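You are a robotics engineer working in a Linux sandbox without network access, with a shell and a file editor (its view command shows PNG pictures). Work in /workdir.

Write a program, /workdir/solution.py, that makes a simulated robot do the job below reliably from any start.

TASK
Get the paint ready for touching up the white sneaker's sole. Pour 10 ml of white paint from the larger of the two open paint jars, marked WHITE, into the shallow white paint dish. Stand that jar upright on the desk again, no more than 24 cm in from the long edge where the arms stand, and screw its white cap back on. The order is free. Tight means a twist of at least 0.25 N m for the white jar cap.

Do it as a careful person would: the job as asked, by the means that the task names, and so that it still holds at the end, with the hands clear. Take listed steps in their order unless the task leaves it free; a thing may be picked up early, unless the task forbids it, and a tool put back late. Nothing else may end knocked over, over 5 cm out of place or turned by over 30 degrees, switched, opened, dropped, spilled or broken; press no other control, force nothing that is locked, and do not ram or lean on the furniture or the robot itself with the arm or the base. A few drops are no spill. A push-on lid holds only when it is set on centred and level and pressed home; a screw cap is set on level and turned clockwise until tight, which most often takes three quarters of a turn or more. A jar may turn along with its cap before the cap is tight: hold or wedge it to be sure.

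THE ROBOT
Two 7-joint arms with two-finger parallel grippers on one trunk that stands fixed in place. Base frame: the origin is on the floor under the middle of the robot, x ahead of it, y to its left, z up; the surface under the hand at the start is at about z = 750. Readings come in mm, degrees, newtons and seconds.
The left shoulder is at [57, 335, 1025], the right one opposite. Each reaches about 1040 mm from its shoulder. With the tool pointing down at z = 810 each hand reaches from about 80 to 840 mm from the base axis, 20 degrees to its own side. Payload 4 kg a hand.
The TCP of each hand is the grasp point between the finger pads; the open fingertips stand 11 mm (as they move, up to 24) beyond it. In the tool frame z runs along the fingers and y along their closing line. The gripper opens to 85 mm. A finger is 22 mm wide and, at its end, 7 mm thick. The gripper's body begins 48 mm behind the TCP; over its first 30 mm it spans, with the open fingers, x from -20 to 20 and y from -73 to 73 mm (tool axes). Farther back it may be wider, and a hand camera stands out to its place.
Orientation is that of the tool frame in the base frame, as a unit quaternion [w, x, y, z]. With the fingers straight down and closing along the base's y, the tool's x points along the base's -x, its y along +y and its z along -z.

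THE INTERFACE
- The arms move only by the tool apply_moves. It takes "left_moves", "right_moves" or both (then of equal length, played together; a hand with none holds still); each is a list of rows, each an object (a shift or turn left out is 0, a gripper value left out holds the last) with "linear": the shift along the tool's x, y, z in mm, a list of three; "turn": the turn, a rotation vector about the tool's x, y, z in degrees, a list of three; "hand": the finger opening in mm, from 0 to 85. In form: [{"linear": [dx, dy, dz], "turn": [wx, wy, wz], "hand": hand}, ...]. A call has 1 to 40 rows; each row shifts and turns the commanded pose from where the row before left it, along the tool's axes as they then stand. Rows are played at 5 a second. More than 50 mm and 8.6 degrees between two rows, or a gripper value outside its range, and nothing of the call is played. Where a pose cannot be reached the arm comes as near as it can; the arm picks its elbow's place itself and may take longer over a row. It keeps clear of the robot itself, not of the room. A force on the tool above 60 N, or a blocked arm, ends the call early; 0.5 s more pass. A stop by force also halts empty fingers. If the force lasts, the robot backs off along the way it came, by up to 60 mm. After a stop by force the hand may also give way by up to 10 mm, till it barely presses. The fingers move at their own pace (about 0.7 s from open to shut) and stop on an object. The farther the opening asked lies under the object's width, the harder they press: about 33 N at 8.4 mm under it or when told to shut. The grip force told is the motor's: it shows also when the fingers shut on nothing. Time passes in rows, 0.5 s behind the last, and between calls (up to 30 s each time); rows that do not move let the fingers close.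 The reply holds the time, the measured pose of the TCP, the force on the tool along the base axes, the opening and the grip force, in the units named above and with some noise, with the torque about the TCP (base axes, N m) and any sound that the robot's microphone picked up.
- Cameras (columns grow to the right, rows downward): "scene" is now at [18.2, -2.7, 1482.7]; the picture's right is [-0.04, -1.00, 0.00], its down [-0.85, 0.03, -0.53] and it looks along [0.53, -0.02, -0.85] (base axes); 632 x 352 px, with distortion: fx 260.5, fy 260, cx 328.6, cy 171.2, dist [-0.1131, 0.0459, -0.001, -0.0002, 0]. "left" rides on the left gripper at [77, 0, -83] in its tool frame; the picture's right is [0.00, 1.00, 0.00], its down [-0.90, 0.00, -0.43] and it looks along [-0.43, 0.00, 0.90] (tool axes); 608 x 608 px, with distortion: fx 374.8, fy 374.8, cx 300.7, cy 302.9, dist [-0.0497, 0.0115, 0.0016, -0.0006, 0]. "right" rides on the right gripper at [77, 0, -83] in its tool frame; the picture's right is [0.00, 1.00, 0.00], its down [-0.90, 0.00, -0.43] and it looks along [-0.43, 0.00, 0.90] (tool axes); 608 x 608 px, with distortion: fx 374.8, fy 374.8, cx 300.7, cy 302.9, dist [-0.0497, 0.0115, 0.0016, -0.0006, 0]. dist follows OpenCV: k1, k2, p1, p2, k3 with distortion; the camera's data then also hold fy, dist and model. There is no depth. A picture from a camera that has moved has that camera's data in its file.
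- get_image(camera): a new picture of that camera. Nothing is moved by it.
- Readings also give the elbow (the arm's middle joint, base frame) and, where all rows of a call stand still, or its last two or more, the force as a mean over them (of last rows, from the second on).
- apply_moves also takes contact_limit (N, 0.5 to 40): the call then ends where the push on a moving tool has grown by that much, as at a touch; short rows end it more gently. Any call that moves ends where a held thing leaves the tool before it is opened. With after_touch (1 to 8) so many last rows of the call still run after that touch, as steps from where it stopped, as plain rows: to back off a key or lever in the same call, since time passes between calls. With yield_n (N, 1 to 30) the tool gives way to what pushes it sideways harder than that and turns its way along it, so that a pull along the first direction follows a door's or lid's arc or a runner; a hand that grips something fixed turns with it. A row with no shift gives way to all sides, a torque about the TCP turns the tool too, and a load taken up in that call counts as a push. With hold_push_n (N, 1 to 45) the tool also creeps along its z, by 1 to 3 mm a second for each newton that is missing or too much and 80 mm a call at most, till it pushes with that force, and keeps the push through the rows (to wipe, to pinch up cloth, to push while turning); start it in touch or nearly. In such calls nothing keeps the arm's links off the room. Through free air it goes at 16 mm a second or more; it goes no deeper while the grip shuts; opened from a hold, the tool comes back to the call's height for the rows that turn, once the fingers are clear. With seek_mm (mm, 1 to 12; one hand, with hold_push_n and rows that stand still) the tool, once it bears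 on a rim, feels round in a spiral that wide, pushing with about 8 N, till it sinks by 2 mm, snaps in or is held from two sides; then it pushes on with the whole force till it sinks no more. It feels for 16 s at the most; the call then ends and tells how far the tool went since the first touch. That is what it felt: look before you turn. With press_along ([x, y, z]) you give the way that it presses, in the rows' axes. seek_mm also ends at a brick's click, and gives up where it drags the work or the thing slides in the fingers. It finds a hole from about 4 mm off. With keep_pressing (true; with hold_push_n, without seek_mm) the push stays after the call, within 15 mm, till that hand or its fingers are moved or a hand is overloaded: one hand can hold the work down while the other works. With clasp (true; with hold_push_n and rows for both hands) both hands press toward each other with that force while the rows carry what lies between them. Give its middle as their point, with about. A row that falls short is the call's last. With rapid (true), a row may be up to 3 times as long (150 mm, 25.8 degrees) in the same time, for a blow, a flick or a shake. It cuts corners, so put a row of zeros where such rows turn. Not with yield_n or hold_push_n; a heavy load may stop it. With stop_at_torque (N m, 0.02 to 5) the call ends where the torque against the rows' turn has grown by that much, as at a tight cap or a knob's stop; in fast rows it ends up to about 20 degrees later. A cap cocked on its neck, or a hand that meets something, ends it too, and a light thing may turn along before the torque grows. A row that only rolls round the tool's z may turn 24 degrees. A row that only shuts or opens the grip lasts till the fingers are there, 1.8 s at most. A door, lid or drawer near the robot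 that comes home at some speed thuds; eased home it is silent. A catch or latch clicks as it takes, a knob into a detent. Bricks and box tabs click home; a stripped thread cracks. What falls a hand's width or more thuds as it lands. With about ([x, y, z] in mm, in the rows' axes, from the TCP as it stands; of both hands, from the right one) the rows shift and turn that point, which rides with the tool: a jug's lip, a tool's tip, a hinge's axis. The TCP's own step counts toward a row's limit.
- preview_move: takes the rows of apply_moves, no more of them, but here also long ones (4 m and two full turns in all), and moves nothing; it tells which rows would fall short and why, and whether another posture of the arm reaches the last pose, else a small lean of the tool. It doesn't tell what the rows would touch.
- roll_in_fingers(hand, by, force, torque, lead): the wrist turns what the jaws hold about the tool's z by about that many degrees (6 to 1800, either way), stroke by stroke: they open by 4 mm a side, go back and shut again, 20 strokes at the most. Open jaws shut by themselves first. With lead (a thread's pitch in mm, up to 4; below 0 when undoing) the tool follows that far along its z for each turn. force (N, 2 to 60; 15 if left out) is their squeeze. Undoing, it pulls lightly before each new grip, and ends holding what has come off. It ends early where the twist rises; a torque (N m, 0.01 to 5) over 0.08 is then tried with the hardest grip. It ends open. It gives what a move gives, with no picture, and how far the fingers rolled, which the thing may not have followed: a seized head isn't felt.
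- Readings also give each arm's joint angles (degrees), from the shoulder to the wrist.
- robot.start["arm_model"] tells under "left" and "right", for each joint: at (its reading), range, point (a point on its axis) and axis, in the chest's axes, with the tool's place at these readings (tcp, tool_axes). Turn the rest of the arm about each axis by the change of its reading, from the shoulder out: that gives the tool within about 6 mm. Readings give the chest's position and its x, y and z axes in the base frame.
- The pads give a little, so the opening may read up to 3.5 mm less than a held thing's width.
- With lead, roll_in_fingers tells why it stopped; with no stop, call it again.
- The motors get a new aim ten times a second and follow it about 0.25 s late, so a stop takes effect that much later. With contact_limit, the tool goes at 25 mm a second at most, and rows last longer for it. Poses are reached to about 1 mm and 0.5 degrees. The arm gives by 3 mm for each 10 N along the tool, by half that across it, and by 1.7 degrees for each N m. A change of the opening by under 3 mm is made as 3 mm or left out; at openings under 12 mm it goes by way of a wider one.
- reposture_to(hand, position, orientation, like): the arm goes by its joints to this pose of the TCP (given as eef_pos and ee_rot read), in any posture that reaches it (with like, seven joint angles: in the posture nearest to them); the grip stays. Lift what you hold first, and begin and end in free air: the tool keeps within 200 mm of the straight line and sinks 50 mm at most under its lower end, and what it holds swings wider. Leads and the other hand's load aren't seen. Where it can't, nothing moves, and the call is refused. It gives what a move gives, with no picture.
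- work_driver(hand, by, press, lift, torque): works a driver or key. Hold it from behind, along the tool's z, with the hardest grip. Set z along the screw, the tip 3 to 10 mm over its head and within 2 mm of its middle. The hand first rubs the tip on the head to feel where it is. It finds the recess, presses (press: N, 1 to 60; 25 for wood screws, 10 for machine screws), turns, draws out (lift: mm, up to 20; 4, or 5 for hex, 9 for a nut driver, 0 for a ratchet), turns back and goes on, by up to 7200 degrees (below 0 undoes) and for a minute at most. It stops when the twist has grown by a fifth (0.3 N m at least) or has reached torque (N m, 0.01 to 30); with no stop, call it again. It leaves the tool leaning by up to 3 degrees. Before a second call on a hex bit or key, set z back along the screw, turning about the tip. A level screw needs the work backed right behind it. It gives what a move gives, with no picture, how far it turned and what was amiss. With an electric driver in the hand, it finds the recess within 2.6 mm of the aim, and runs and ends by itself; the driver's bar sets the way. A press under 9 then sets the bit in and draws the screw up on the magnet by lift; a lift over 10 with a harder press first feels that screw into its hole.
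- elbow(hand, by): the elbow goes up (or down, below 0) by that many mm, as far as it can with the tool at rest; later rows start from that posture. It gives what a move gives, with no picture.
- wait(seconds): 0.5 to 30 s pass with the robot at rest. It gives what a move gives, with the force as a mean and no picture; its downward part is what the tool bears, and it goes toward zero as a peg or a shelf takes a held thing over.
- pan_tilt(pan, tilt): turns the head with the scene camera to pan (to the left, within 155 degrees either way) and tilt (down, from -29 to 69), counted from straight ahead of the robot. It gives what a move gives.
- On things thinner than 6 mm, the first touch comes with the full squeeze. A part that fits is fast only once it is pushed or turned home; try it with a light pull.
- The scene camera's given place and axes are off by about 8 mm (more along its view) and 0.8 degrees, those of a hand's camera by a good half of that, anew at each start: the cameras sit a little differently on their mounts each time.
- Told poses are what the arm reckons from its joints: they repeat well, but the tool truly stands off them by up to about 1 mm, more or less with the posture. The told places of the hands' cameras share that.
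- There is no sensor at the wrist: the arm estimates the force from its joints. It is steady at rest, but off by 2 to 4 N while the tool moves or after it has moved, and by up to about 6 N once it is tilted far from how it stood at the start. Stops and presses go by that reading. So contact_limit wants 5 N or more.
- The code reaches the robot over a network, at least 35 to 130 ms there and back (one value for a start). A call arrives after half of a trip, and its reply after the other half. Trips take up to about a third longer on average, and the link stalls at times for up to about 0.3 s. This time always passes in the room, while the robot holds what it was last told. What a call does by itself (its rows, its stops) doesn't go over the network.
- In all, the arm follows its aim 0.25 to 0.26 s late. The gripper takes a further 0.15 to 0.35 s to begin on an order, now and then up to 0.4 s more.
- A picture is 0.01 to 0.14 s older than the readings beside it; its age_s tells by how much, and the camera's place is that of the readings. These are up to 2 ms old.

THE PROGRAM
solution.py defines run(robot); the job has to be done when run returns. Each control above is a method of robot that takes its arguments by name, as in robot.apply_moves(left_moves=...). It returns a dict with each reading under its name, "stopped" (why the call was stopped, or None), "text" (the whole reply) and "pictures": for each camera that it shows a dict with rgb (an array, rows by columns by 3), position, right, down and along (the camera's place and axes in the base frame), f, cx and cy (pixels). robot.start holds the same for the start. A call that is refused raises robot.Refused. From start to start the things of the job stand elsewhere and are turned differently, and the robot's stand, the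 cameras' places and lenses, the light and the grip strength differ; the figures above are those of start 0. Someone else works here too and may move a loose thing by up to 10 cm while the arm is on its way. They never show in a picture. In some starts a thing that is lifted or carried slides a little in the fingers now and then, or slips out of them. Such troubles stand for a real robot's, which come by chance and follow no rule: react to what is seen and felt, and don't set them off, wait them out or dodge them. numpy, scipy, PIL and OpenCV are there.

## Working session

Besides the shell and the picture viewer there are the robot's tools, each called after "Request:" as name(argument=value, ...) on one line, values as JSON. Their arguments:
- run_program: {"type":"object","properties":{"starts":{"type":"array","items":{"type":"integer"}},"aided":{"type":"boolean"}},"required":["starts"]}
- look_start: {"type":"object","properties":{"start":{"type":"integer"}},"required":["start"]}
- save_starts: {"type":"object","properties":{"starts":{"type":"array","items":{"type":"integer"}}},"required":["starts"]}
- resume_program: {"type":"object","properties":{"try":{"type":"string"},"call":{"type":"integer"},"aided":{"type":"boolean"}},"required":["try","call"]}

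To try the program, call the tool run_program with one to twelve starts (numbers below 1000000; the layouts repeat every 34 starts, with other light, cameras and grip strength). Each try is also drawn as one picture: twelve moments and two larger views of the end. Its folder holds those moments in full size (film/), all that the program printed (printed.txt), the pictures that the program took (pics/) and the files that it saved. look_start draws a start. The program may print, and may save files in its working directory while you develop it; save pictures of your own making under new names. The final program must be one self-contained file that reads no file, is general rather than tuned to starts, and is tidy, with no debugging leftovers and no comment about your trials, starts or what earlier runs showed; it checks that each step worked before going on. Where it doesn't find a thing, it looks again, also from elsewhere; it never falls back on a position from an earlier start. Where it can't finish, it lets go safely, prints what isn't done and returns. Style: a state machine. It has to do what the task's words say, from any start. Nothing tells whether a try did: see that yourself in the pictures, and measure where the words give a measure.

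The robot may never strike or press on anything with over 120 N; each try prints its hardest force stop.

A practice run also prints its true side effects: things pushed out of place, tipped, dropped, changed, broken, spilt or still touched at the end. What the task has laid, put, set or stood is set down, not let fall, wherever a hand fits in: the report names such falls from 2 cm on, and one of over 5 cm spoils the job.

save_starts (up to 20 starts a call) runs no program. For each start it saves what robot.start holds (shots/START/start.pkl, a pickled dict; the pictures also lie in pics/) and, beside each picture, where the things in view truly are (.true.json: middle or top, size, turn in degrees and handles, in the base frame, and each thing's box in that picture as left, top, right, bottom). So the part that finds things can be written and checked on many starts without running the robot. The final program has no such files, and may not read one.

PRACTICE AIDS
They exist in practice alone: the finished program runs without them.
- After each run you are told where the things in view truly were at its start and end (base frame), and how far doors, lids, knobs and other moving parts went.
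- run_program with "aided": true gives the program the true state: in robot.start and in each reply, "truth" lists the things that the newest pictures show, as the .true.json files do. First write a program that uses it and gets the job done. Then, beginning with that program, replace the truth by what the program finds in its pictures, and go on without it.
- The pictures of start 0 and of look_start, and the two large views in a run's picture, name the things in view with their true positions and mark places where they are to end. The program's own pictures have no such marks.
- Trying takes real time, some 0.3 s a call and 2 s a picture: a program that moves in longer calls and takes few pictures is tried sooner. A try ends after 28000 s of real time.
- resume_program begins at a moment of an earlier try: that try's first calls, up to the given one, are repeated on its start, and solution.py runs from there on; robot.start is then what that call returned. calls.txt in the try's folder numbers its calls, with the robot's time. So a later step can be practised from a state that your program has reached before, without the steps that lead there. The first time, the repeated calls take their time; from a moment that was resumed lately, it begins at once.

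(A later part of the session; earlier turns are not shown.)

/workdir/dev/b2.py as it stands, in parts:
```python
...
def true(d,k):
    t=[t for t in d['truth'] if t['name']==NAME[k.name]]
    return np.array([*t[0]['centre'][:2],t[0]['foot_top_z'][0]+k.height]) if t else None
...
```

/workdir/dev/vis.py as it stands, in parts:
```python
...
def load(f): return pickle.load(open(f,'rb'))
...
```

```bash
cd /workdir && cat dev/e4.py; echo ------------; cat dev/e7.py; echo -----------; cat dev/b9.py; echo ------; cat dev/sol.py
```

```text
import pickle, time
def run(robot):
    try: run2(robot)
    except Exception as x:
        import traceback; print(traceback.format_exc()[-900:])
    print(' ' * 1000)
def run2(robot):
    rig = Rig(robot); right = Arm(rig, 'right'); left = Arm(rig, 'left'); n = [0]; known = {}
    orig = rig.call
    def call(control, **a):
        s = orig(control, **a); r = rig.readings
        for side in ('right', 'left'):
            if side + '_moves' in a or a.get('hand') == side:
                arm = right if side == 'right' else left; p = arm.pose
                print(f"{r['time']:.1f} {control[:5]} {side[0]} n{len(a.get(side+'_moves', []))}", np.round(p.at, 1), round(p.heading, 1), round(p.pitch, 1), 'w', r[side+'_gripper_width'], r[side+'_grasp_force'], 'F', r[side+'_ft_force'], 'T', r[side+'_ft_torque'], 'J', np.round(r[side+'_joint angles']).astype(int).tolist(), s or '')
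        return s
    rig.call = call
    def note(r):
        for t in r['truth']: known[t['name']] = t
    def pic(tag, cam='right'):
        r = robot.get_image(camera=cam); n[0] += 1; note(r)
        pickle.dump({'pic': r['pictures'][cam], 'truth': r['truth'], 'taken': r.get('taken'), 'last': {k: v for k, v in rig.readings.items() if k not in ('pictures', 'truth')}}, open(f'p{n[0]:03d}_{cam}_{tag}.pkl', 'wb'))
        print('pic', n[0], tag, [(t['name'][6:], t['centre'], t['tilt']) for t in r['truth'] if t['name'].startswith('white') and 'tilt' in t])
    NAME = {'jar': 'white paint jar', 'dish': 'white paint dish', 'cap': 'white jar cap'}
    def top(kind):
        t = known[NAME[kind.name]]; return np.array([*t['centre'][:2], t['foot_top_z'][1]])
    note(robot.start); e = known['bare desk edge']['top']; edge = e[0] - 120; plan = Planner(right, edge)
    park = Pose(np.array([330., 480, 1020]), -90., 90.)
    left.reposture(park, [-50, 16, -40, 105, 12, 66, 100])
    right.reposture(Pose(np.array([380., -250, 1050]), 180., 90.), [0, 15, -30, 95, 8, 70, 145])
    pic('survey')
    right.move(Pose(np.array([380., 30, 1050]), 180., 90.)); pic('survey')
    right.move(Pose(np.array([380., 130, 1020]), 150., 90.)); pic('survey')
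    cap = top(CAP)
    for h, off in ((180, (60, 0, 75)), (90, (0, 0, 75)), (0, (60, 0, 75)), (0, (0, 0, 75))):
        right.move(Pose(cap, h, 90).bringing(np.array(off, float), cap)); pic('cal')
    right.travel(Pose(np.array([470., -720, 1030]), -90., 90.)); pic('scale')
    S = np.array([*known['kitchen scale']['centre'][:2], 768.])
    def pick(kind, things, heading, pitches=None):
        for _ in range(3):
            t = top(kind); g = plan.grip_for(kind, t, things, heading, pitches)
            right.travel(g.shifted(70 * UP), opening=kind.opening); pic('pre' + kind.name)
            if apart(t, top(kind)) < 4: break
        right.move(g.shifted(40 * UP)); right.settle(g.shifted(40 * UP))
        right.push(g, step=10.); right.grip(0); pic('grip' + kind.name)
        assert right.has(kind); right.holding = kind
        return g, right.axes.T @ (t - right.pose.at)
    def put(kind, pose):
        right.move(pose.shifted(8 * UP), step=15.)
        right.push(pose.shifted(-2 * UP), step=2., contact_limit=6); right.let_go(kind.opening)
        right.move(pose.shifted(70 * UP)); pic('put' + kind.name)
    home = top(DISH)
    g, inh = pick(DISH, [(JAR, top(JAR)), (CAP, cap)], 0); home = top(DISH); gd = g
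    up = g.shifted(12 * UP); hs = 90. if g.heading > 0 else -90.
    gate = Pose(np.array([edge + 140, S[1], up.at[2]]), hs, g.pitch)
    on = grip_pose(DISH, S + 29 * UP, hs, g.pitch)
    right.move(up, step=15.); pic('helddish')
    right.move(*plan.route(up, gate, DISH, [(JAR, top(JAR)), (CAP, cap)]), on.shifted([-165, 0, 14]), on.shifted(14 * UP), step=30.); pic('overscale')
    put(DISH, on)
    right.travel(Pose(top(DISH) + [-40, 20, 110], -105., 80.)); pic('tare')
    D = top(DISH)
    g, inh = pick(JAR, [(CAP, cap)], -30); gj = g
    up = g.shifted(12 * UP); right.move(up, step=15.); pic('heldjar')
    gate = Pose(np.array([edge + 140, S[1], up.at[2]]), -105., 105.)
    f = toward(-105.); A = tool_axes(-105., 105.)
    lip = inh + A.T @ (-19 * f); foot = inh + A.T @ (-21 * f - 42 * UP)
    def tilted(t):
        p = Pose(D, -105., 105. - t); a = p.axes
        at = D - f * 0.35 * 42 * np.sin(np.radians(t)) - a @ lip
        at[2] = D[2] + 7 - (a @ foot)[2]
        return p._replace(at=at)
    right.move(*plan.route(up, gate, JAR, [(CAP, cap)]), tilted(0).shifted([-155, 0, -22]), tilted(0).shifted([-70, 0, 5]), tilted(0).shifted(5 * UP), step=30.); pic('pour00')
    right.move(tilted(10), tilted(20), turn=5.); pic('pour20')
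    for t in (28, 34, 40, 46, 52, 58, 64):
        right.move(tilted(t), turn=3.); pic(f'pour{t}')
        for k in range(3):
            rig.call('wait', seconds=1.5); pic(f'pour{t}')
    right.move(tilted(40), tilted(20), turn=6.); pic('back20'); rig.call('wait', seconds=2); pic('back20')
    right.move(tilted(10), tilted(0), turn=6.); pic('back00'); rig.call('wait', seconds=2); pic('back00')
    spots = [np.array([edge + u, y, 792.]) for y in np.arange(-40, 320, 10.) for u in (150, 170, 130)]
    spot = next(s for s in spots if s[1] > home[1] + 100 and apart(s, cap) > 90)
    g = plan.grip_for(JAR, spot, [(CAP, cap)], -60)
    right.move(tilted(0).shifted([-70, 0, 5]), tilted(0).shifted([-155, 0, -22]), *plan.route(gate, g.shifted(12 * UP), JAR, [(CAP, cap)]), step=35.); pic('heldjar')
    put(JAR, g)
    g, inh = pick(CAP, [(JAR, top(JAR))], -20)
    right.move(g.shifted(70 * UP), step=20.); pic('heldcap')
    J = top(JAR); H0 = -25.
    seat = grip_pose(CAP, J + 12 * UP, H0, 90)
    right.move(seat.shifted(60 * UP - 25 * toward(H0))); pic('jarwithcap')
    J = top(JAR); hold = Pose(np.array([*(J - 13 * toward(-80.))[:2], 769.5]), -80., 15.)
    back = hold.shifted(-70 * toward(-80.) + 15 * UP)
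    left.move(back.shifted([0, 40, 110])._replace(pitch=45.), back, opening=70.); pic('lefthold', 'left')
    left.push(hold, step=12.); left.settle(hold); left.grip(0); pic('lefthold', 'left'); pic('jarwithcap')
    J = top(JAR); seat = grip_pose(CAP, J + 12 * UP, H0, 90)
    right.move(seat.shifted(5 * UP), step=20.); right.settle(seat.shifted(5 * UP)); pic('above', 'left')
    right.push(seat.shifted(-11 * UP), step=1.5, contact_limit=5); pic('touch', 'left')
    right.play([{}] * 3, hold_push_n=8, seek_mm=3); print(rig.readings['text'][:400]); pic('seek', 'left')
    total = 0
    for stroke in range(10):
        h = right.pose.heading
        s = right.play([{'turn': [0, 0, 8]}] * 9, hold_push_n=6, stop_at_torque=0.15); total += h - right.pose.heading
        print('TOTAL', total, rig.readings['left_ft_force'], rig.readings['left_ft_torque'], rig.readings['text'][:300].replace('\n', ' | ')); pic('stroke', 'left')
        if s:
            for k in range(12):
                right.play([{'turn': [0, 0, 2]}, {}, {}]); print('   L', rig.readings['left_ft_force'], rig.readings['left_ft_torque'])
                if abs(rig.readings['right_ft_torque'][2]) > 0.55: break
            break
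        right.let_go(54); right.move(right.pose._replace(heading=H0), turn=8.); right.grip(0)
    right.let_go(64); print('   L', rig.readings['left_ft_force'], rig.readings['left_ft_torque'])
    right.move(right.pose.shifted(80 * UP)); pic('capped', 'left'); pic('capped')
    left.let_go(70); left.move(back, step=20.); pic('capped', 'left'); left.move(back.shifted([0, 40, 110])._replace(pitch=45.), park)
    D = top(DISH); on = grip_pose(DISH, D, hs, gd.pitch)
    right.travel(on.shifted(70 * UP), opening=85.); pic('predish'); D = top(DISH); on = grip_pose(DISH, D, hs, gd.pitch)
    right.move(on.shifted(40 * UP)); right.settle(on.shifted(40 * UP)); right.push(on, step=10.); right.grip(0); right.holding = DISH
    gate = Pose(np.array([edge + 140, S[1], gd.at[2] + 12]), hs, gd.pitch)
    right.move(on.shifted(12 * UP), step=10.); pic('helddish')
    right.move(on.shifted([-165, 0, 14]), *plan.route(gate, gd.shifted(12 * UP), DISH, [(JAR, top(JAR))]), step=30.)
    put(DISH, gd)
    right.move(right.pose.at_height(TRAVEL))
------------

import pickle, time
def run(robot):
    try: run2(robot)
    except Exception as x:
        import traceback; print(traceback.format_exc()[-900:])
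    print(' ' * 1000)
def run2(robot):
    rig = Rig(robot); right = Arm(rig, 'right'); left = Arm(rig, 'left'); n = [0]; known = {}
    orig = rig.call
    def call(control, **a):
        s = orig(control, **a); r = rig.readings
        for side in ('right', 'left'):
            if side + '_moves' in a or a.get('hand') == side:
                arm = right if side == 'right' else left; p = arm.pose
                print(f"{r['time']:.1f} {control[:5]} {side[0]} n{len(a.get(side+'_moves', []))}", np.round(p.at, 1), round(p.heading, 1), round(p.pitch, 1), 'w', r[side+'_gripper_width'], r[side+'_grasp_force'], 'F', r[side+'_ft_force'], 'T', r[side+'_ft_torque'], 'LT', r['left_ft_torque'], 'LF', r['left_ft_force'], 'J', np.round(r[side+'_joint angles']).astype(int).tolist(), s or '')
        return s
    rig.call = call
    def note(r):
        for t in r['truth']: known[t['name']] = t
    def pic(tag, cam='right'):
        r = robot.get_image(camera=cam); n[0] += 1; note(r)
        pickle.dump({'pic': r['pictures'][cam], 'truth': r['truth'], 'taken': r.get('taken'), 'last': {k: v for k, v in rig.readings.items() if k not in ('pictures', 'truth')}}, open(f'p{n[0]:03d}_{cam}_{tag}.pkl', 'wb'))
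        print('pic', n[0], tag, [{k: v for k, v in t.items() if k not in ('box', 'size')} for t in r['truth'] if t['name'] in ('white paint jar', 'white jar cap')])
    NAME = {'jar': 'white paint jar', 'dish': 'white paint dish', 'cap': 'white jar cap'}
    def top(kind):
        t = known[NAME[kind.name]]; return np.array([*t['centre'][:2], t['foot_top_z'][1]])
    note(robot.start); e = known['bare desk edge']['top']; edge = e[0] - 120; plan = Planner(right, edge)
    park = Pose(np.array([330., 480, 1020]), -90., 90.)
    left.reposture(park, [-50, 16, -40, 105, 12, 66, 100])
    right.reposture(Pose(np.array([380., 30, 1050]), 180., 90.), [0, 15, -30, 95, 8, 70, 145])
    pic('survey')
    cap = top(CAP); J = top(JAR)
    mode, D = {62: ('A', 12), 163: ('C', 12), 74: ('B', 12), 172: ('E', 8), 43: ('A', 8)}.get(int(round(J[1])), ('B', 12)); print('MODE', mode)
    K = CAP._replace(tips=6.5)
    def pick(kind, things, heading, pitches=None):
        for _ in range(3):
            t = top(kind); g = plan.grip_for(kind, t, things, heading, pitches)
            right.travel(g.shifted(70 * UP), opening=kind.opening); pic('pre' + kind.name)
            if apart(t, top(kind)) < 4: break
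        right.move(g.shifted(40 * UP)); right.settle(g.shifted(40 * UP))
        right.push(g, step=10.); right.grip(0); pic('grip' + kind.name)
        assert right.has(kind); right.holding = kind
        return g, right.axes.T @ (t - right.pose.at)
    g, inh = pick(K, [(JAR, top(JAR))], -50)
    right.move(g.shifted(70 * UP), step=20.); pic('heldcap')
    J = top(JAR); H0 = -55.
    seat = grip_pose(K, J + 12 * UP, H0, 90)
    right.move(seat.shifted(60 * UP - 25 * toward(H0))); pic('jarwithcap')
    J = top(JAR); hold = Pose(np.array([*(J - D * toward(-90.))[:2], 772.]), -90., 22.)
    back = hold.shifted(-70 * toward(-90.) + 25 * UP)
    left.move(back.shifted([0, 40, 110])._replace(pitch=45.), back, opening=70.); pic('lefthold', 'left')
    left.push(hold, step=12., contact_limit=12); left.grip(0); pic('lefthold', 'left'); pic('jarwithcap')
    J = top(JAR); seat = grip_pose(K, J + 12 * UP, H0, 90)
    right.move(seat.shifted(5 * UP), step=20.); right.settle(seat.shifted(5 * UP)); pic('above', 'left')
    right.push(seat.shifted(-11 * UP), step=1.5, contact_limit=5); pic('touch', 'left')
    if right.pose.at[2] > seat.at[2] - 3.5:
        right.play([{}] * 3, hold_push_n=8, seek_mm=3); print(rig.readings['text'][:400]); pic('seek', 'left')
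    total = 0
    def txt(): print('TEXT', rig.readings['text'][:500].replace('\n', ' | '))
    def turn(by, each, tail=0, **o):
        before = right.axes
        s = right.play([{'turn': [0, 0, each]}] * int(round(by / each)) + [{}] * tail, **o)
        return s, Rotation.from_matrix(before.T @ right.axes).as_rotvec(degrees=True)[2]
    def back_(by):
        right.let_go(54); right.play([{'turn': [0, 0, -by / 4]}] * 4); right.grip(0)
    def twist():
        r = rig.readings; out = []
        for side in ('left', 'right'):
            arm = (np.array(r[side + '_eef_pos']) - r['right_eef_pos']) / 1000
            out.append(round(r[side + '_ft_torque'][2] + np.cross(arm, r[side + '_ft_force'])[2], 2))
        return out
    if mode == 'A':
        for stroke in range(4):
            s, d = turn(60, 6, hold_push_n=6); total += d; print('TOTAL', total, twist()); back_(d); print('   free', twist())
        for k in range(16):
            s, d = turn(4, 2, 2); total += d; print('TOTAL', total, twist()); pic('stroke', 'left')
        right.let_go(54); print('   free', twist())
    elif mode == 'B':
        right.holding = None
        for k in range(7):
            s = rig.call('roll_in_fingers', hand='right', by=70, force=15, torque=0.4, lead=2.7); pic('stroke', 'left'); print(twist(), {k: v for k, v in rig.readings.items() if not k.startswith(('left', 'right', 'truth', 'text', 'pic', 'chest'))})
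            if s: break
    else:
        for stroke in range(7):
            print('   before', twist())
            s, d = turn(70, 3.5 if mode == 'C' else 7, hold_push_n=6, stop_at_torque=0.45); total += d
            print('TOTAL', total, twist()); pic('stroke', 'left')
            if s:
                right.play([{}] * 3); print('   still', twist())
                right.let_go(54); print('   free', twist()); pic('stroke', 'left'); break
            back_(d)
    right.let_go(64)
    right.move(right.pose.shifted(80 * UP)); pic('capped', 'left'); pic('capped')
    left.let_go(70); left.move(back, step=20.); pic('capped', 'left'); left.move(back.shifted([0, 40, 110])._replace(pitch=45.), park)
-----------
from b2 import *
d=load(glob.glob('../runs/010_start8/p047*.pkl')[0]); pic=d['pic']
half=[(237,84),(275,92),(289,115),(305,118),(322,172),(345,176),(412,203),(432,232),(486,272),(486,333)]
poly=np.array(half+[(474-x,y) for x,y in half[::-1]],float); poly=poly/0.8+[0,192]
mask=np.full((608,608),255,np.uint8); cv2.fillPoly(mask,[poly.astype(np.int32)],0); mask[0]=mask[-1]=0; mask[:,0]=mask[:,-1]=0
dist=cv2.distanceTransform(mask,cv2.DIST_L2,5)
sh=np.array([60,-335.,1025])
def tilted(D,H,t,P0=105.):
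    f=toward(H); g=grip_pose(JAR,np.array([0,0,42.]),H,P0); A=g.axes
    lip=A.T@(42*UP-19*f-g.at); foot=A.T@(-21*f-g.at)
    p=Pose(D,H,P0-t); a=p.axes
    at=D-f*0.35*42*np.sin(np.radians(t))-a@lip; at[2]=D[2]+7-(a@foot)[2]
    return p._replace(at=at)
def cam(p):
    A=p.axes; q=dict(pic); q.update(position=p.at+A@[77,0,-83],right=A@[0,1,0],down=A@[-.904,0,-.428],along=A@[-.428,0,.904]); return q
text=np.array([[x,y,768.] for x in (-10,0,10) for y in np.arange(-24,25,6)])
for P0 in (105,):
 for off in ((40,52),(60,52),(75,52),(82,52),(90,52)):
  for H in (-75,-85,-95,-102,-110):
    D=np.array([*off,797.]); r=[]
    for t in (20,40,55,65,75,85):
        uv=np.clip(project(cam(tilted(D,H,t,P0)),text),0,607).astype(int); r.append(int(dist[uv[:,1],uv[:,0]].min()))
    far=D+[554,-800,0]; L=[int(np.linalg.norm(p.at-310*p.axes[:,2]-sh)) for p in (tilted(far,H,15,P0),tilted(far,H,20,P0),grip_pose(DISH,far,-90,90).shifted(70*UP),grip_pose(DISH,far,-90,80).shifted(70*UP))]
    print(P0,off,H,r,L)
------
import glob as _g
for _f in sorted(_g.glob('/workdir/src/*.py')): exec(compile(open(_f).read(), _f, 'exec'))
```

```bash
cd /workdir && cat dev/b2.py; echo -----; cat dev/b4.py; echo -----; cat dev/b12.py; echo ----; cat dev/b13.py; echo ----; cat dev/b14.py; ls runs/012_start0 runs/010_start0 | head -100
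```

```text
from vis import *
from sol import *
import time,sys
NAME = {'jar': 'white paint jar', 'dish': 'white paint dish', 'cap': 'white jar cap'}
def true(d,k):
    t=[t for t in d['truth'] if t['name']==NAME[k.name]]
    return np.array([*t[0]['centre'][:2],t[0]['foot_top_z'][0]+k.height]) if t else None
def mount_of(s,run='010',quiet=True,K=CAP):
    F=sorted(glob.glob(f'../runs/{run}_start{s}/p*.pkl')); S=[]
    for f in F[1:7]:
        d=load(f); v=View(d['pic'],np.zeros(6)); t=true(d,K)
        if t is None: continue
        r=max((spot(v,K._replace(score=0.3),t,(30,30),750+l) or (0,) for l in range(-9,10,3)),key=lambda r:r[0])
        if not r[0]: print('none',f); continue
        top,_=fit_rim(v,K,r[1],shifts=np.eye(3)); S.append((v,top))
        if not quiet: print('  ',round(r[0],2),np.round(top-t,1),end='')
    m,p,e=calibrate(S,762.)
    if not quiet: print('\n',s,'mount',np.round(m,2),'cap',np.round(p-t,2),'worst',round(e,2))
    return m,e
if __name__=='__main__':
  for R in (21.0,21.3,21.6,21.9):
    print(R,[round(mount_of(s,K=CAP._replace(edges=((R,-1.),)))[1],2) for s in (0,8,12,24,32,33)])
  for s in (0,8,12,24,32,33):
    m,_=mount_of(s,quiet=False)
    for f in sorted(glob.glob(f'../runs/010_start{s}/p*right*.pkl')):
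        tag=f.split('_')[-1][:-4]
        for k in (JAR,DISH,CAP):
            if tag in ('pre'+k.name,'put'+k.name):
                d=load(f); v=View(d['pic'],m); t=true(d,k)
                if t is None: continue
                r=spot(v,k._replace(score=0.3),t,(30,30),t[2]-k.height)
                if r is None: print('   ',tag,'NONE'); continue
                print('   ',tag,round(r[0],2),np.round(fit_rim(v,k,r[1])[0]-t,1),np.round(fit_rim(v,k,r[1],shifts=np.eye(3))[0]-t,1))
-----
from b2 import *
from a2 import truth
import os
M=pickle.load(open('mounts.pkl','rb'))
cases=[]
for s,m in M.items():
    T=truth(s)
    for f in sorted(glob.glob(f'../runs/010_start{s}/p*survey.pkl')):
        d=load(f); cases.append((f'{s}{f[-20:-17]}',View(d["pic"],m),T))
for s in sorted(int(x) for x in os.listdir('../shots')):
    T=truth(s); d=load(f'../shots/{s}/start.pkl')
    for cam in ('right','left'): cases.append((f'{s}{cam[0]}',View(d['pictures'][cam],np.zeros(6)),T))
for k in [JAR._replace(edges=e) for e in (((18.3,1.0),),((18.1,0.85),(20.2,-0.15)),((17.8,1.0),))]:
    tr=[];fa=[]; t0=time.time()
    for name,v,T in cases:
        t=np.array([*T[k.name][:2],750+k.height]); c=np.array([T['edge']+170,v.position[1],750+k.height])
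        S,P=rim_scores(v,k,c,np.eye(3),(200,300)); uv=project(v.picture,t)
        near=apart(P,t)<18
        if 50<uv[0]<558 and 45<uv[1]<350 and near.any(): tr.append((round(float(S[near].max()),2),name,bool(is_white(v,k,t))))
        S[near]=-1
        for _ in range(5):
            b=np.unravel_index(S.argmax(),S.shape)
            if S[b]<0.25: break
            if is_white(v,k,P[b]): fa.append((round(float(S[b]),2),name,int(P[b][0]-T['edge']),int(P[b][1]-T['cap'][1]+205),[n for n in ('jar','dish','cap') if apart(T[n],P[b])<40])); break
            S[apart(P,P[b])<k.radius]=-1
    print(k.name,len(tr),'true',sorted(tr)[:8],'nonwhite',[t for t in tr if not t[2]],'\n   false',sorted(fa)[::-1][:12],(time.time()-t0)/len(cases))
-----
from b2 import *
M=pickle.load(open('mounts.pkl','rb')); L=pickle.load(open('labels.pkl','rb')); bad=0; P=[]
from a2 import truth
for (s,n,tag),l in L.items():
    d=load(glob.glob(f'../runs/010_start{s}/p{n}*')[0]); v=View(d['pic'],M[s]); T=truth(s); c=np.array([T['edge']+294,T['cap'][1]-205-675,768.])
    t0=time.time()
    if tag=='scale': r=read_display(v,np.array([T['edge']+300,-720,768.]),(120,170),range(-30,31,3)); print(s,np.round(r.at-c,1),r.heading,r.grams,time.time()-t0)
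    else: r=read_display(v,c,(10,14),(0,))
    if r is None or r.grams!=l: bad+=1; print(s,n,tag,l,r and r.grams)
    elif tag!='scale': P.append(r.at-c)
print(bad,np.mean(P,0),np.std(P,0),time.time()-t0)
----
from b2 import *
M={s:mount_of(s)[0] for s in (0,8,12,24,32,33)}; pickle.dump(M,open('mounts.pkl','wb'))
def tool(d):
    l=d['last']; return np.array(l['right_eef_pos']),Rotation.from_quat(np.roll(l['right_ee_rot'],-1)).as_matrix()
for s,m in M.items():
    for f in sorted(glob.glob(f'../runs/010_start{s}/p*right*.pkl')):
        tag=f.split('_')[-1][:-4]; d=load(f); at,A=tool(d)
        if tag.startswith('grip'):
            k={'jar':JAR,'dish':DISH,'cap':CAP}[tag[4:]]; t=true(d,k); top,up=A.T@(t-at),A.T@UP
        if tag in ('gripjar','heldjar','pour00','pour20','back20','back00','gripdish','helddish','overscale'):
            if tag=='helddish' and k is not DISH: continue
            t0=time.time(); v=View(d['pic'],m); r=find_held(v,k,at+A@top,A@up,A)
            t=[t for t in d['truth'] if t['name']==NAME[k.name]]
            if r is None or not t: print(s,tag,'NONE' if r is None else 'no truth',t and (t[0]['centre'],t[0]['tilt'])); continue
            t=t[0]; c=r[0]-r[1]*k.height/2; n=A.T@r[1]
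            sc=rim_scores(v,k,r[0],frame_with(r[1]),(1,1))[0].max()
            print(s,tag,round(sc,2),'slide',np.round(A.T@(r[0]-at)-top,1),round(np.degrees(np.arctan2(n[0],-n[2])-np.arctan2(up[0],-up[2])),1),'err',np.round(A.T@(c-t['centre']),1),'tilt',round(np.degrees(np.arccos(r[1][2])),1),t['tilt'],round(time.time()-t0,2))
----
from b2 import *
ims=[]
for s in (0,8,32,33):
    for tag,i in (('gripjar',0),('heldjar',0),('pour00',0),('pour20',0),('heldjar',1),('helddish',0),('overscale',0)):
        d=load(sorted(glob.glob(f'../runs/010_start{s}/p*_{tag}.pkl'))[i]); R=(150 if 'dish' in tag or 'scale' in tag else 110)
        ims.append(crop(d['pic']['rgb'],302,420,R,R*1.1,S=110/R,label=f'{s} {tag}'))
grid(ims,7,'../v/m.png')
runs/010_start0:
calls.txt
film
film.png
p001_right_survey.pkl
p002_right_survey.pkl
p003_right_survey.pkl
p004_right_cal.pkl
p005_right_cal.pkl
p006_right_cal.pkl
p007_right_cal.pkl
p008_right_scale.pkl
p009_right_predish.pkl
p010_right_gripdish.pkl
p011_right_helddish.pkl
p012_right_overscale.pkl
p013_right_putdish.pkl
p014_right_tare.pkl
p015_right_prejar.pkl
p016_right_gripjar.pkl
p017_right_heldjar.pkl
p018_right_pour00.pkl
p019_right_pour20.pkl
p020_right_pour28.pkl
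p021_right_pour28.pkl
p022_right_pour28.pkl
p023_right_pour28.pkl
p024_right_pour34.pkl
p025_right_pour34.pkl
p026_right_pour34.pkl
p027_right_pour34.pkl
p028_right_pour40.pkl
p029_right_pour40.pkl
p030_right_pour40.pkl
p031_right_pour40.pkl
p032_right_pour46.pkl
p033_right_pour46.pkl
p034_right_pour46.pkl
p035_right_pour46.pkl
p036_right_pour52.pkl
p037_right_pour52.pkl
p038_right_pour52.pkl
p039_right_pour52.pkl
p040_right_pour58.pkl
p041_right_pour58.pkl
p042_right_pour58.pkl
p043_right_pour58.pkl
p044_right_pour64.pkl
p045_right_pour64.pkl
p046_right_pour64.pkl
p047_right_pour64.pkl
p048_right_back20.pkl
p049_right_back20.pkl
p050_right_back00.pkl
p051_right_back00.pkl
p052_right_heldjar.pkl
p053_right_putjar.pkl
p054_right_precap.pkl
p055_right_gripcap.pkl
p056_right_heldcap.pkl
p057_right_jarwithcap.pkl
p058_left_lefthold.pkl
p059_left_lefthold.pkl
p060_right_jarwithcap.pkl
p061_left_above.pkl
p062_left_touch.pkl
p063_left_seek.pkl
p064_left_stroke.pkl
p065_left_capped.pkl
p066_right_capped.pkl
p067_left_capped.pkl
p068_right_predish.pkl
p069_right_helddish.pkl
p070_right_putdish.pkl
pics
printed.txt
solution.py

runs/012_start0:
calls.txt
film
film.png
p001_right_survey.pkl
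p002_right_precap.pkl
p003_right_gripcap.pkl
p004_right_heldcap.pkl
p005_right_jarwithcap.pkl
p006_left_lefthold.pkl
p007_left_lefthold.pkl
p008_right_jarwithcap.pkl
p009_left_above.pkl
p010_left_touch.pkl
p011_left_stroke.pkl
p012_left_stroke.pkl
p013_left_stroke.pkl
p014_left_stroke.pkl
p015_left_stroke.pkl
p016_left_stroke.pkl
p017_left_stroke.pkl
p018_left_stroke.pkl
```

```bash
cd /workdir && cut -c1-230 runs/012_start13/printed.txt | grep -v '^pic' | head -70
```

```text
3.4 repos l n0 [ 329.8  480.5 1019.9] -90.1 89.9 w 85.3 0.1 F [-0.4, -0.2, -1.8] T [0.01, 0.0, 0.06] LT [0.01, 0.0, 0.06] LF [-0.4, -0.2, -1.8] J [-62, 4, -34, 108, 2, 68, 117] 
7.0 repos r n0 [ 379.8   30.5 1050.1] 180.0 89.7 w 85.3 0.0 F [-0.2, -0.3, 1.7] T [0.02, -0.07, -0.08] LT [-0.03, -0.08, 0.01] LF [-0.9, -0.3, -1.7] J [27, 28, -37, 74, 16, 83, 118] 
MODE A
13.8 apply r n31 [331.1 179.9 849.1] -45.1 89.9 w 64.4 0.2 F [1.4, -1.0, 0.1] T [0.04, 0.33, -0.14] LT [-0.04, 0.1, -0.02] LF [-0.4, -0.5, -2.4] J [69, 46, 14, 74, -11, 60, -99] 
14.8 apply r n1 [329.7 179.8 817.4] -45.0 89.7 w 64.0 0.1 F [-1.2, 1.1, -0.4] T [-0.26, -0.12, -0.03] LT [-0.03, 0.08, -0.02] LF [-0.6, -0.6, -2.4] J [69, 49, 13, 76, -12, 57, -99] 
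15.5 apply r n1 [330.  180.3 818.8] -45.0 90.3 w 64.0 0.1 F [-1.0, 0.3, -0.4] T [-0.17, -0.08, -0.06] LT [-0.03, 0.09, -0.02] LF [-0.4, -0.5, -2.3] J [69, 49, 13, 76, -12, 57, -98] 
17.1 apply r n5 [331.1 179.5 778.5] -45.0 90.3 w 64.4 0.1 F [0.7, 0.2, 0.1] T [-0.1, 0.1, 0.24] LT [-0.04, 0.09, -0.02] LF [-0.4, -0.5, -2.3] J [68, 52, 12, 77, -13, 52, -98] 
18.8 apply r n1 [330.9 179.9 778.1] -45.0 90.0 w 43.5 28.4 F [0.2, 0.0, 0.8] T [-0.09, -0.04, 0.05] LT [-0.06, 0.09, -0.01] LF [-0.5, -0.4, -2.3] J [68, 52, 12, 77, -12, 53, -98] 
20.2 apply r n4 [329.6 179.5 849.3] -45.0 90.0 w 43.5 28.6 F [-1.3, -0.7, -1.3] T [-0.01, -0.19, -0.15] LT [-0.12, 0.14, 0.06] LF [0.1, 0.2, -2.6] J [69, 46, 14, 75, -11, 60, -99] 
21.5 apply r n3 [284.1  82.1 879.6] -54.6 89.7 w 43.5 29.2 F [0.7, -0.4, -0.9] T [-0.01, 0.19, -0.07] LT [-0.08, 0.17, -0.19] LF [0.0, 0.3, -2.4] J [73, 32, 17, 96, -11, 53, -106] 
24.4 apply l n10 [299.1 143.6 796.4] -90.0 21.9 w 70.4 0.1 F [-0.3, -0.9, 1.0] T [0.14, -0.09, 0.04] LT [0.14, -0.09, 0.04] LF [-0.3, -0.9, 1.0] J [-59, 82, -45, 137, -39, 14, 162] 
28.0 apply l n7 [297.8  74.8 771.9] -90.0 22.0 w 70.4 0.2 F [-0.1, 0.5, -0.1] T [0.1, 0.02, -0.01] LT [0.1, 0.02, -0.01] LF [-0.1, 0.5, -0.1] J [-52, 98, -55, 138, -33, -6, 155] 
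29.8 apply l n1 [297.6  74.8 772.7] -89.7 22.3 w 40.5 28.2 F [-0.5, -1.1, -0.5] T [0.03, -0.08, -0.07] LT [0.03, -0.08, -0.07] LF [-0.5, -1.1, -0.5] J [-52, 98, -55, 138, -33, -7, 154] 
31.2 apply r n3 [298.1  61.7 826. ] -55.1 90.3 w 43.5 29.0 F [-0.6, 0.0, 0.6] T [-0.1, 0.13, 0.12] LT [0.05, -0.08, -0.07] LF [-0.7, -1.2, -0.4] J [70, 36, 17, 102, -15, 44, -100] 
33.5 apply r n11 [297.4  62.7 819.8] -55.0 89.8 w 43.5 28.7 F [-0.2, -1.1, 1.5] T [0.05, -0.04, -0.06] LT [0.05, -0.09, -0.07] LF [-0.6, -1.2, -0.5] J [70, 37, 17, 102, -15, 43, -101] stopped in row 8 (right hand): the force on th
35.9 apply r n3 [298.2  61.6 813.2] -55.1 90.3 w 43.5 28.3 F [0.3, 2.1, 1.4] T [-0.32, 0.15, 0.04] LT [-0.05, -0.23, 0.0] LF [-1.4, -1.4, -0.5] J [69, 37, 16, 103, -15, 42, -100] stopped in row 3 (right hand): it sank and bears ag
time: 35.9
left_eef_pos: [297.5, 74.9, 772.7]
left_ee_rot: [0.394, 0.589, -0.585, 0.394]
left_ft_force: [-1.4, -1.4, -0.5]
left_mean force: [-0.91, -0.93, -0.48]
left_ft_torque: [-0.05, -0.23, 0.0]
left_gripper_width: 40.5
left_grasp_force: 28.2
left_joint angles: [-52.3, 98.2, -55.1, 138.1, -33.4, -7.1, 154.5]
left_elbow: [309.0, 665.0, 969.9]
right_eef_pos: [298.2, 61.6, 813.2]
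right_ee_rot: [-0
38.5 apply r n10 [297.9  61.9 812.7] 244.9 90.3 w 43.5 28.6 F [-0.3, -2.8, 4.7] T [0.07, -0.02, 0.06] LT [0.06, -0.17, -0.05] LF [0.2, -0.9, -0.3] J [80, 40, 33, 104, -30, 45, -147] 
TOTAL 59.93805260488099 [np.float64(-0.05), np.float64(0.06)]
40.1 apply r n1 [297.8  61.8 812.7] 244.8 90.3 w 54.5 0.1 F [-0.1, -1.8, 0.3] T [0.12, 0.02, 0.01] LT [0.05, -0.17, 0.01] LF [-0.8, -1.2, -0.5] J [80, 40, 33, 104, -30, 45, -147] 
41.5 apply r n4 [298.7  62.2 810.9] -55.2 90.1 w 54.5 0.1 F [-2.4, 0.1, 0.1] T [-0.08, -0.21, -0.09] LT [0.03, -0.1, -0.03] LF [-0.3, -1.1, -0.5] J [63, 37, 7, 102, -6, 41, -108] 
43.1 apply r n1 [298.4  62.1 811.1] -55.0 90.1 w 44.0 28.3 F [-2.7, -0.7, 2.7] T [0.04, -0.2, -0.13] LT [0.06, -0.1, 0.07] LF [-0.2, -1.2, -0.9] J [63, 37, 7, 102, -6, 41, -108] 
   free [np.float64(0.07), np.float64(-0.13)]
45.6 apply r n10 [298.2  62.2 810.5] 244.9 90.2 w 44.0 28.4 F [0.5, -3.6, 5.6] T [0.17, 0.13, 0.11] LT [0.06, -0.11, 0.03] LF [0.3, -0.6, -1.1] J [74, 39, 24, 103, -22, 43, -154] 
TOTAL 119.97804410890802 [np.float64(0.03), np.float64(0.11)]
47.4 apply r n1 [297.9  61.9 810.5] 244.9 90.1 w 54.0 0.0 F [0.9, -2.0, 0.4] T [0.22, 0.06, 0.07] LT [-0.01, -0.05, 0.12] LF [-0.9, -1.5, -0.8] J [74, 39, 24, 103, -22, 43, -154] 
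48.8 apply r n4 [298.1  62.1 808.6] -54.9 90.4 w 53.6 0.1 F [-1.0, -1.1, -0.6] T [0.16, -0.17, -0.05] LT [0.07, -0.11, -0.05] LF [0.5, -1.9, -0.4] J [62, 37, 6, 103, -6, 40, -108] 
50.6 apply r n1 [298.   62.  809.8] -54.9 90.4 w 43.3 28.5 F [-0.6, -1.1, 1.4] T [-0.07, 0.01, -0.06] LT [0.1, -0.13, 0.0] LF [0.2, -0.8, -0.4] J [62, 37, 6, 103, -6, 40, -108] 
   free [np.float64(-0.0), np.float64(-0.06)]
53.2 apply r n10 [298.1  62.2 809.3] 245.0 90.3 w 43.3 28.5 F [-3.0, -1.8, 6.8] T [-0.12, -0.33, -0.11] LT [0.1, -0.12, -0.02] LF [0.3, -0.8, -0.5] J [74, 39, 23, 103, -22, 42, -154] 
TOTAL 180.0577808766049 [np.float64(-0.02), np.float64(-0.11)]
54.7 apply r n1 [297.9  61.9 809.6] 245.0 90.2 w 54.5 0.1 F [-1.4, 1.1, 1.0] T [-0.28, -0.28, -0.18] LT [-0.03, -0.16, -0.06] LF [-1.5, -1.4, -0.8] J [74, 39, 23, 103, -22, 42, -154] 
56.1 apply r n4 [301.9  59.6 807.5] -55.2 90.2 w 54.7 0.7 F [3.3, -4.0, 0.6] T [-0.22, -0.11, -0.32] LT [-0.13, -0.1, 0.09] LF [-3.6, 3.0, -1.1] J [62, 37, 6, 103, -5, 40, -108] 
57.8 apply r n1 [300.4  59.6 809. ] -54.7 90.0 w 43.5 28.7 F [1.1, -4.9, 6.7] T [-0.04, -0.18, -0.07] LT [0.04, 0.08, -0.01] LF [-1.2, 3.1, -0.1] J [62, 37, 6, 103, -5, 40, -108] 
   free [np.float64(0.0), np.float64(-0.07)]
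60.3 apply r n10 [297.2  59.8 808.7] 245.8 89.9 w 43.5 27.7 F [-4.1, -4.6, 5.6] T [-0.1, -0.41, 0.05] LT [0.09, 0.33, -0.05] LF [1.0, 2.2, 1.4] J [74, 38, 23, 103, -21, 42, -154] 
TOTAL 239.62986240945958 [np.float64(-0.06), np.float64(0.05)]
62.3 apply r n1 [296.8  58.6 809.2] 246.2 89.9 w 54.5 0.0 F [-0.4, -1.9, 0.4] T [0.06, -0.03, -0.12] LT [0.18, 0.01, -0.15] LF [0.0, -1.7, 1.9] J [74, 38, 23, 104, -20, 42, -154] 
63.9 apply r n4 [301.4  59.5 807.8] -55.7 90.2 w 54.7 0.2 F [3.7, -5.5, 1.7] T [-0.07, -0.04, -0.28] LT [0.13, -0.1, 0.14] LF [-3.3, 1.9, 2.1] J [63, 37, 7, 103, -7, 40, -108] 
65.5 apply r n1 [300.   60.4 809.4] -55.0 90.1 w 44.0 29.0 F [-0.1, -5.1, 3.6] T [0.19, -0.28, -0.1] LT [-0.06, 0.08, 0.06] LF [-3.3, 2.7, 2.5] J [63, 37, 7, 103, -6, 40, -108] 
   free [np.float64(0.11), np.float64(-0.1)]
66.9 apply r n4 [299.8  60.4 809.3] -59.0 90.0 w 44.0 28.7 F [1.7, -8.1, 4.8] T [0.4, -0.18, 0.07] LT [-0.07, 0.08, 0.03] LF [-3.0, 3.4, 2.3] J [64, 37, 8, 103, -8, 40, -110] 
TOTAL 243.58155434319605 [np.float64(0.07), np.float64(0.07)]
68.2 apply r n4 [299.6  60.1 809.3] -62.6 90.1 w 44.0 29.1 F [-1.5, -5.6, 4.0] T [0.11, -0.36, 0.11] LT [0.18, 0.12, 0.02] LF [-2.7, 3.5, 3.3] J [64, 37, 9, 103, -9, 40, -113] 
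TOTAL 247.18020905422276 [np.float64(0.06), np.float64(0.11)]
69.7 apply r n4 [299.3  60.1 809.5] -66.6 90.1 w 44.0 28.6 F [1.5, -6.2, 4.2] T [0.11, 0.07, 0.16] LT [0.35, -0.04, -0.03] LF [-2.4, 4.1, 4.1] J [65, 37, 10, 103, -10, 40, -116] 
TOTAL 251.1891986357509 [np.float64(0.0), np.float64(0.16)]
71.1 apply r n4 [299.1  60.2 809.5] -70.5 89.8 w 44.0 29.0 F [0.0, -5.7, 4.1] T [0.06, -0.1, 0.19] LT [0.22, 0.04, -0.1] LF [-2.2, 4.1, 4.1] J [66, 38, 12, 103, -10, 41, -120] 
TOTAL 255.06574763978855 [np.float64(-0.07), np.float64(0.19)]
72.5 apply r n4 [298.9  60.2 809.5] -74.4 89.9 w 44.0 28.8 F [-1.4, -5.1, 3.8] T [0.0, -0.21, 0.37] LT [0.2, 0.08, -0.14] LF [-2.1, 3.9, 4.6] J [67, 38, 12, 103, -12, 41, -122] 
TOTAL 259.00681761216316 [np.float64(-0.11), np.float64(0.37)]
73.9 apply r n4 [298.6  60.  809.4] -78.2 90.1 w 44.0 28.5 F [-2.2, -5.3, 4.0] T [-0.11, -0.28, 0.34] LT [0.36, 0.02, -0.11] LF [-1.6, 3.6, 5.0] J [67, 38, 14, 103, -13, 41, -125] 
TOTAL 262.83497432093543 [np.float64(-0.09), np.float64(0.34)]
75.3 apply r n4 [298.4  60.2 809.4] -82.3 90.0 w 44.0 29.1 F [-0.4, -4.3, 4.0] T [-0.21, -0.02, 0.39] LT [0.35, 0.01, -0.19] LF [-1.5, 3.6, 5.1] J [68, 38, 15, 103, -14, 41, -128] 
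TOTAL 266.89918486480616 [np.float64(-0.17), np.float64(0.39)]
76.7 apply r n4 [298.1  60.3 809.4] -86.3 90.0 w 44.0 29.1 F [-1.6, -5.2, 5.0] T [-0.11, -0.17, 0.39] LT [0.35, -0.02, -0.29] LF [-1.4, 3.3, 5.0] J [69, 38, 16, 103, -15, 41, -132] 
TOTAL 270.87623373635296 [np.float64(-0.27), np.float64(0.39)]
78.1 apply r n4 [297.7  60.4 809.2] -90.2 89.8 w 44.0 28.8 F [-1.4, -5.9, 4.4] T [-0.05, -0.21, 0.4] LT [0.44, 0.06, -0.44] LF [-1.3, 2.6, 4.6] J [70, 38, 17, 103, -16, 41, -134] 
TOTAL 274.76463892332976 [np.float64(-0.42), np.float64(0.4)]
```

View /workdir/start0/pics/000_scene.png

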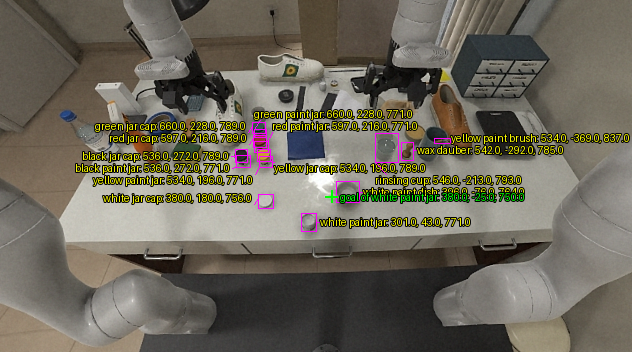

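```bash
cd /workdir && python3 - <<'E'
import json
for s in (0,):
    d=json.load(open(f'shots/{s}/pics/000_scene.true.json'))
    L=d if isinstance(d,list) else d.get('things',d)
    for t in L: print({k:v for k,v in t.items() if k!='box'})
E
cat dev/a2.py dev/vis.py; cat dev/e5.py | head -30
```

```text
{'name': 'white paint jar', 'centre': [301.0, 43.0, 771.0], 'size': [42.0, 42.0, 42.0], 'yaw': -163.0, 'tilt': 0, 'foot_top_z': [750.0, 792.0]}
{'name': 'white paint dish', 'centre': [396.0, -76.0, 764.0], 'size': [72.0, 70.0, 29.0], 'yaw': -131.0, 'tilt': 0, 'foot_top_z': [750.0, 779.0]}
{'name': 'bare desk edge', 'top': [380.0, -25.0, 750.0], 'size': [240.0, 1720.0], 'yaw': 180.0}
{'name': 'black jar cap', 'centre': [536.0, 272.0, 789.0], 'size': [44.0, 43.0, 12.0], 'yaw': -90.0, 'tilt': 0, 'foot_top_z': [783.0, 795.0]}
{'name': 'yellow jar cap', 'centre': [534.0, 196.0, 789.0], 'size': [44.0, 43.0, 12.0], 'yaw': -90.0, 'tilt': 0, 'foot_top_z': [783.0, 795.0]}
{'name': 'black paint jar', 'centre': [536.0, 272.0, 771.0], 'size': [42.0, 42.0, 42.0], 'yaw': -90.0, 'tilt': 0, 'foot_top_z': [750.0, 792.0]}
{'name': 'red jar cap', 'centre': [597.0, 216.0, 789.0], 'size': [44.0, 43.0, 12.0], 'yaw': -90.0, 'tilt': 0, 'foot_top_z': [783.0, 795.0]}
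{'name': 'yellow paint jar', 'centre': [534.0, 196.0, 771.0], 'size': [42.0, 42.0, 42.0], 'yaw': -90.0, 'tilt': 0, 'foot_top_z': [750.0, 792.0]}
{'name': 'red paint jar', 'centre': [597.0, 216.0, 771.0], 'size': [42.0, 42.0, 42.0], 'yaw': -90.0, 'tilt': 0, 'foot_top_z': [750.0, 792.0]}
{'name': 'white jar cap', 'centre': [380.0, 180.0, 756.0], 'size': [44.0, 43.0, 12.0], 'yaw': 180.0, 'tilt': 0, 'foot_top_z': [750.0, 762.0]}
{'name': 'green jar cap', 'centre': [660.0, 228.0, 789.0], 'size': [44.0, 43.0, 12.0], 'yaw': -90.0, 'tilt': 0, 'foot_top_z': [783.0, 795.0]}
{'name': 'rinsing cup', 'centre': [546.0, -213.0, 793.0], 'size': [68.0, 66.0, 85.0], 'yaw': 180.0, 'tilt': 0, 'foot_top_z': [750.0, 835.0]}
{'name': 'yellow paint brush', 'centre': [534.0, -369.0, 837.0], 'size': [190.0, 7.0, 7.0], 'yaw': -178.0, 'tilt': 58, 'foot_top_z': [755.0, 920.0]}
{'name': 'red paint brush', 'centre': [534.0, -382.0, 838.0], 'size': [190.0, 13.0, 7.0], 'yaw': 179.0, 'tilt': 58, 'foot_top_z': [755.0, 920.0]}
{'name': 'green paint jar', 'centre': [660.0, 228.0, 771.0], 'size': [42.0, 42.0, 42.0], 'yaw': -90.0, 'tilt': 0, 'foot_top_z': [750.0, 792.0]}
{'name': 'wax dauber', 'centre': [542.0, -292.0, 785.0], 'size': [32.0, 32.0, 70.0], 'yaw': 180.0, 'tilt': 0, 'foot_top_z': [750.0, 820.0]}
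from vis import *
import json,os,sys
def truth(s):
    T={}
    for c in ['scene','left','right']:
        for t in json.load(open(f'../shots/{s}/pics/000_{c}.true.json'))['things']: T[t['name']]=t
    e=np.array(T['bare desk edge']['top'])
    return dict(jar=np.array(T['white paint jar']['centre']),dish=np.array(T['white paint dish']['centre']),cap=np.array([e[0],e[1]+205,756]),edge=e[0]-120)
def top(p,z,c,half,res):
    a=np.arange(-half,half+1e-6,res); X,Y=np.meshgrid(c[0]+a,c[1]+a,indexing='ij')
    uv=project(p,np.stack([X,Y,0*X+z],-1)).astype(np.float32)
    return cv2.remap(p['rgb'],uv[...,0],uv[...,1],cv2.INTER_LINEAR)
if __name__=='__main__':
  rows={k:[] for k in ('jar','dish','cap')}
  for s in sorted(int(x) for x in os.listdir('../shots')):
    T=truth(s); d=load(f'../shots/{s}/start.pkl')
    for cam in ('left','right'):
        p=d['pictures'][cam]
        for k,z in (('jar',792),('dish',779),('cap',762)):
            uv=project(p,[T[k][0],T[k][1],z])
            if 40<uv[0]<568 and 35<uv[1]<350:
                im=cv2.resize(top(p,z,T[k],55,1.0)[:,:,::-1],(152,152),interpolation=cv2.INTER_CUBIC); cv2.putText(im,f'{s}{cam[0]}',(2,12),0,0.4,(0,255,255),1); rows[k].append(im)
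  print({k:len(v) for k,v in rows.items()})
  grid(rows['jar'][:36]+rows['dish'][:24]+rows['cap'][:36],12,'../v/m.png')
import pickle,glob,cv2,numpy as np
def load(f): return pickle.load(open(f,'rb'))
def grid(ims,cols,out):
    H=max(i.shape[0] for i in ims); W=max(i.shape[1] for i in ims)
    ims=[cv2.copyMakeBorder(i if i.ndim==3 else cv2.cvtColor(i,cv2.COLOR_GRAY2BGR),0,H-i.shape[0],0,W-i.shape[1],cv2.BORDER_CONSTANT) for i in ims]
    while len(ims)%cols: ims.append(np.zeros_like(ims[0]))
    cv2.imwrite(out,np.vstack([np.hstack(ims[i:i+cols]) for i in range(0,len(ims),cols)]))
def crop(rgb,cx,cy,rx,ry=None,S=2,label=None):
    ry=ry or rx
    im=cv2.getRectSubPix(np.ascontiguousarray(rgb[:,:,::-1]),(int(2*rx),int(2*ry)),(float(cx),float(cy))); im=cv2.resize(im,None,fx=S,fy=S,interpolation=cv2.INTER_CUBIC)
    if label: cv2.putText(im,str(label),(3,16),0,0.55,(0,255,255),2)
    return im
def project(p,X):
    X=np.asarray(X,float)-p['position']; z=X@p['along']; x=X@p['right']/z; y=X@p['down']/z
    k1,k2,p1,p2,k3=p['dist']; r2=x*x+y*y; g=1+r2*(k1+r2*(k2+r2*k3))
    return np.stack([p['f']*(x*g+2*p1*x*y+p2*(r2+2*x*x))+p['cx'],p['fy']*(y*g+p1*(r2+2*y*y)+2*p2*x*y)+p['cy']],-1)

import pickle, time
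def run(robot):
    print(list(robot.start)); robot.start.setdefault('arm_model', {'left': {'at': [-31.86, 23.9, -59.4, 84.47, 20.58, 83.28, 152.27], 'range': [[-175.0, 175.0], [-126.0, 126.0], [-175.0, 175.0], [2.0, 145.0], [-175.0, 175.0], [-117.0, 117.0], [-175.0, 175.0]], 'point': [[60.0, 330.0, -128.4], [57.2, 334.6, 0.0], [126.2, 385.0, 192.3], [196.0, 424.5, 386.9], [376.6, 322.7, 364.7], [469.7, 273.6, 352.3], [469.6, 273.5, 184.9]], 'axis': [[0.0, 0.0, -1.0], [-0.5278, 0.8494, 0.0], [0.3441, 0.2138, 0.9143], [0.3997, 0.8478, -0.3486], [0.8788, -0.4625, -0.1171], [0.4658, 0.8849, 0.0005], [0.0002, 0.0004, -1.0]], 'slides': [False, False, False, False, False, False, False], 'tcp': [469.6, 273.6, 42.8], 'tool_axes': [[-1.0, 0.0005, -0.0002], [0.0005, 1.0, 0.0004], [0.0002, 0.0004, -1.0]]}, 'right': {'at': [0.58, 15.35, -32.13, 80.15, 8.14, 86.83, 147.82], 'range': [[-175.0, 175.0], [-126.0, 126.0], [-175.0, 175.0], [2.0, 145.0], [-175.0, 175.0], [-117.0, 117.0], [-175.0, 175.0]], 'point': [[60.0, -330.0, -128.4], [60.1, -335.4, 0.0], [115.8, -341.2, 202.9], [168.2, -335.3, 406.6], [340.9, -218.9, 395.9], [430.3, -162.3, 390.0], [430.1, -162.3, 222.5]], 'axis': [[0.0, 0.0, 1.0], [-0.0102, 0.9999, 0.0], [-0.2648, -0.0027, -0.9643], [-0.5214, 0.8416, 0.1408], [-0.8445, -0.5326, 0.0559], [-0.5334, 0.8458, -0.0005], [0.0002, 0.0008, 1.0]], 'slides': [False, False, False, False, False, False, False], 'tcp': [430.1, -162.4, 80.5], 'tool_axes': [[-1.0, -0.001, 0.0002], [-0.001, 1.0, -0.0008], [-0.0002, -0.0008, -1.0]]}})
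    if 'right_eef_pos' not in robot.start: robot.start.update(robot.wait(seconds=0.5))
    rig = Rig(robot); right = Arm(rig, 'right'); left = Arm(rig, 'left'); n = [0]; known = {}
    orig = rig.call
    def call(control, **a):
        s = orig(control, **a); r = rig.readings
        for side in ('right', 'left'):
            if side + '_moves' in a or a.get('hand') == side:
                arm = right if side == 'right' else left; p = arm.pose
                print(f"{r['time']:.1f} {control[:5]} {side[0]} n{len(a.get(side+'_moves', []))}", np.round(p.at, 1), round(p.heading, 1), round(p.pitch, 1), 'w', r[side+'_gripper_width'], r[side+'_grasp_force'], 'F', r[side+'_ft_force'], 'T', r[side+'_ft_torque'], 'J', np.round(r[side+'_joint angles']).astype(int).tolist(), s or '')
        return s
    rig.call = call
    def note(r):
        for t in r['truth']: known[t['name']] = t
    def pic(tag, cam='right'):
        r = robot.get_image(camera=cam); n[0] += 1; note(r)
        pickle.dump({'pic': r['pictures'][cam], 'truth': r['truth'], 'taken': r.get('taken'), 'last': {k: v for k, v in rig.readings.items() if k not in ('pictures', 'truth')}}, open(f'p{n[0]:03d}_{cam}_{tag}.pkl', 'wb'))
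        print('pic', n[0], tag, [(t['name'][6:], t['centre'], t['tilt']) for t in r['truth'] if t['name'].startswith('white') and 'tilt' in t])
    NAME = {'jar': 'white paint jar', 'dish': 'white paint dish', 'cap': 'white jar cap'}
    def top(kind):
        t = known[NAME[kind.name]]; return np.array([*t['centre'][:2], t['foot_top_z'][1]])

    plan = Planner(right, 210.); up = right.pose
    gate = Pose(np.array([350., -800, up.at[2]]), -90., 100.)
    way = plan.route(up, gate, DISH, [(JAR, np.array([397., -214, 792])), (CAP, np.array([330., 80, 762]))])
    way += [gate.shifted([x, 0, 0]) for x in (30, 60, 80, 100, 120, 140)]
    i = 0
```

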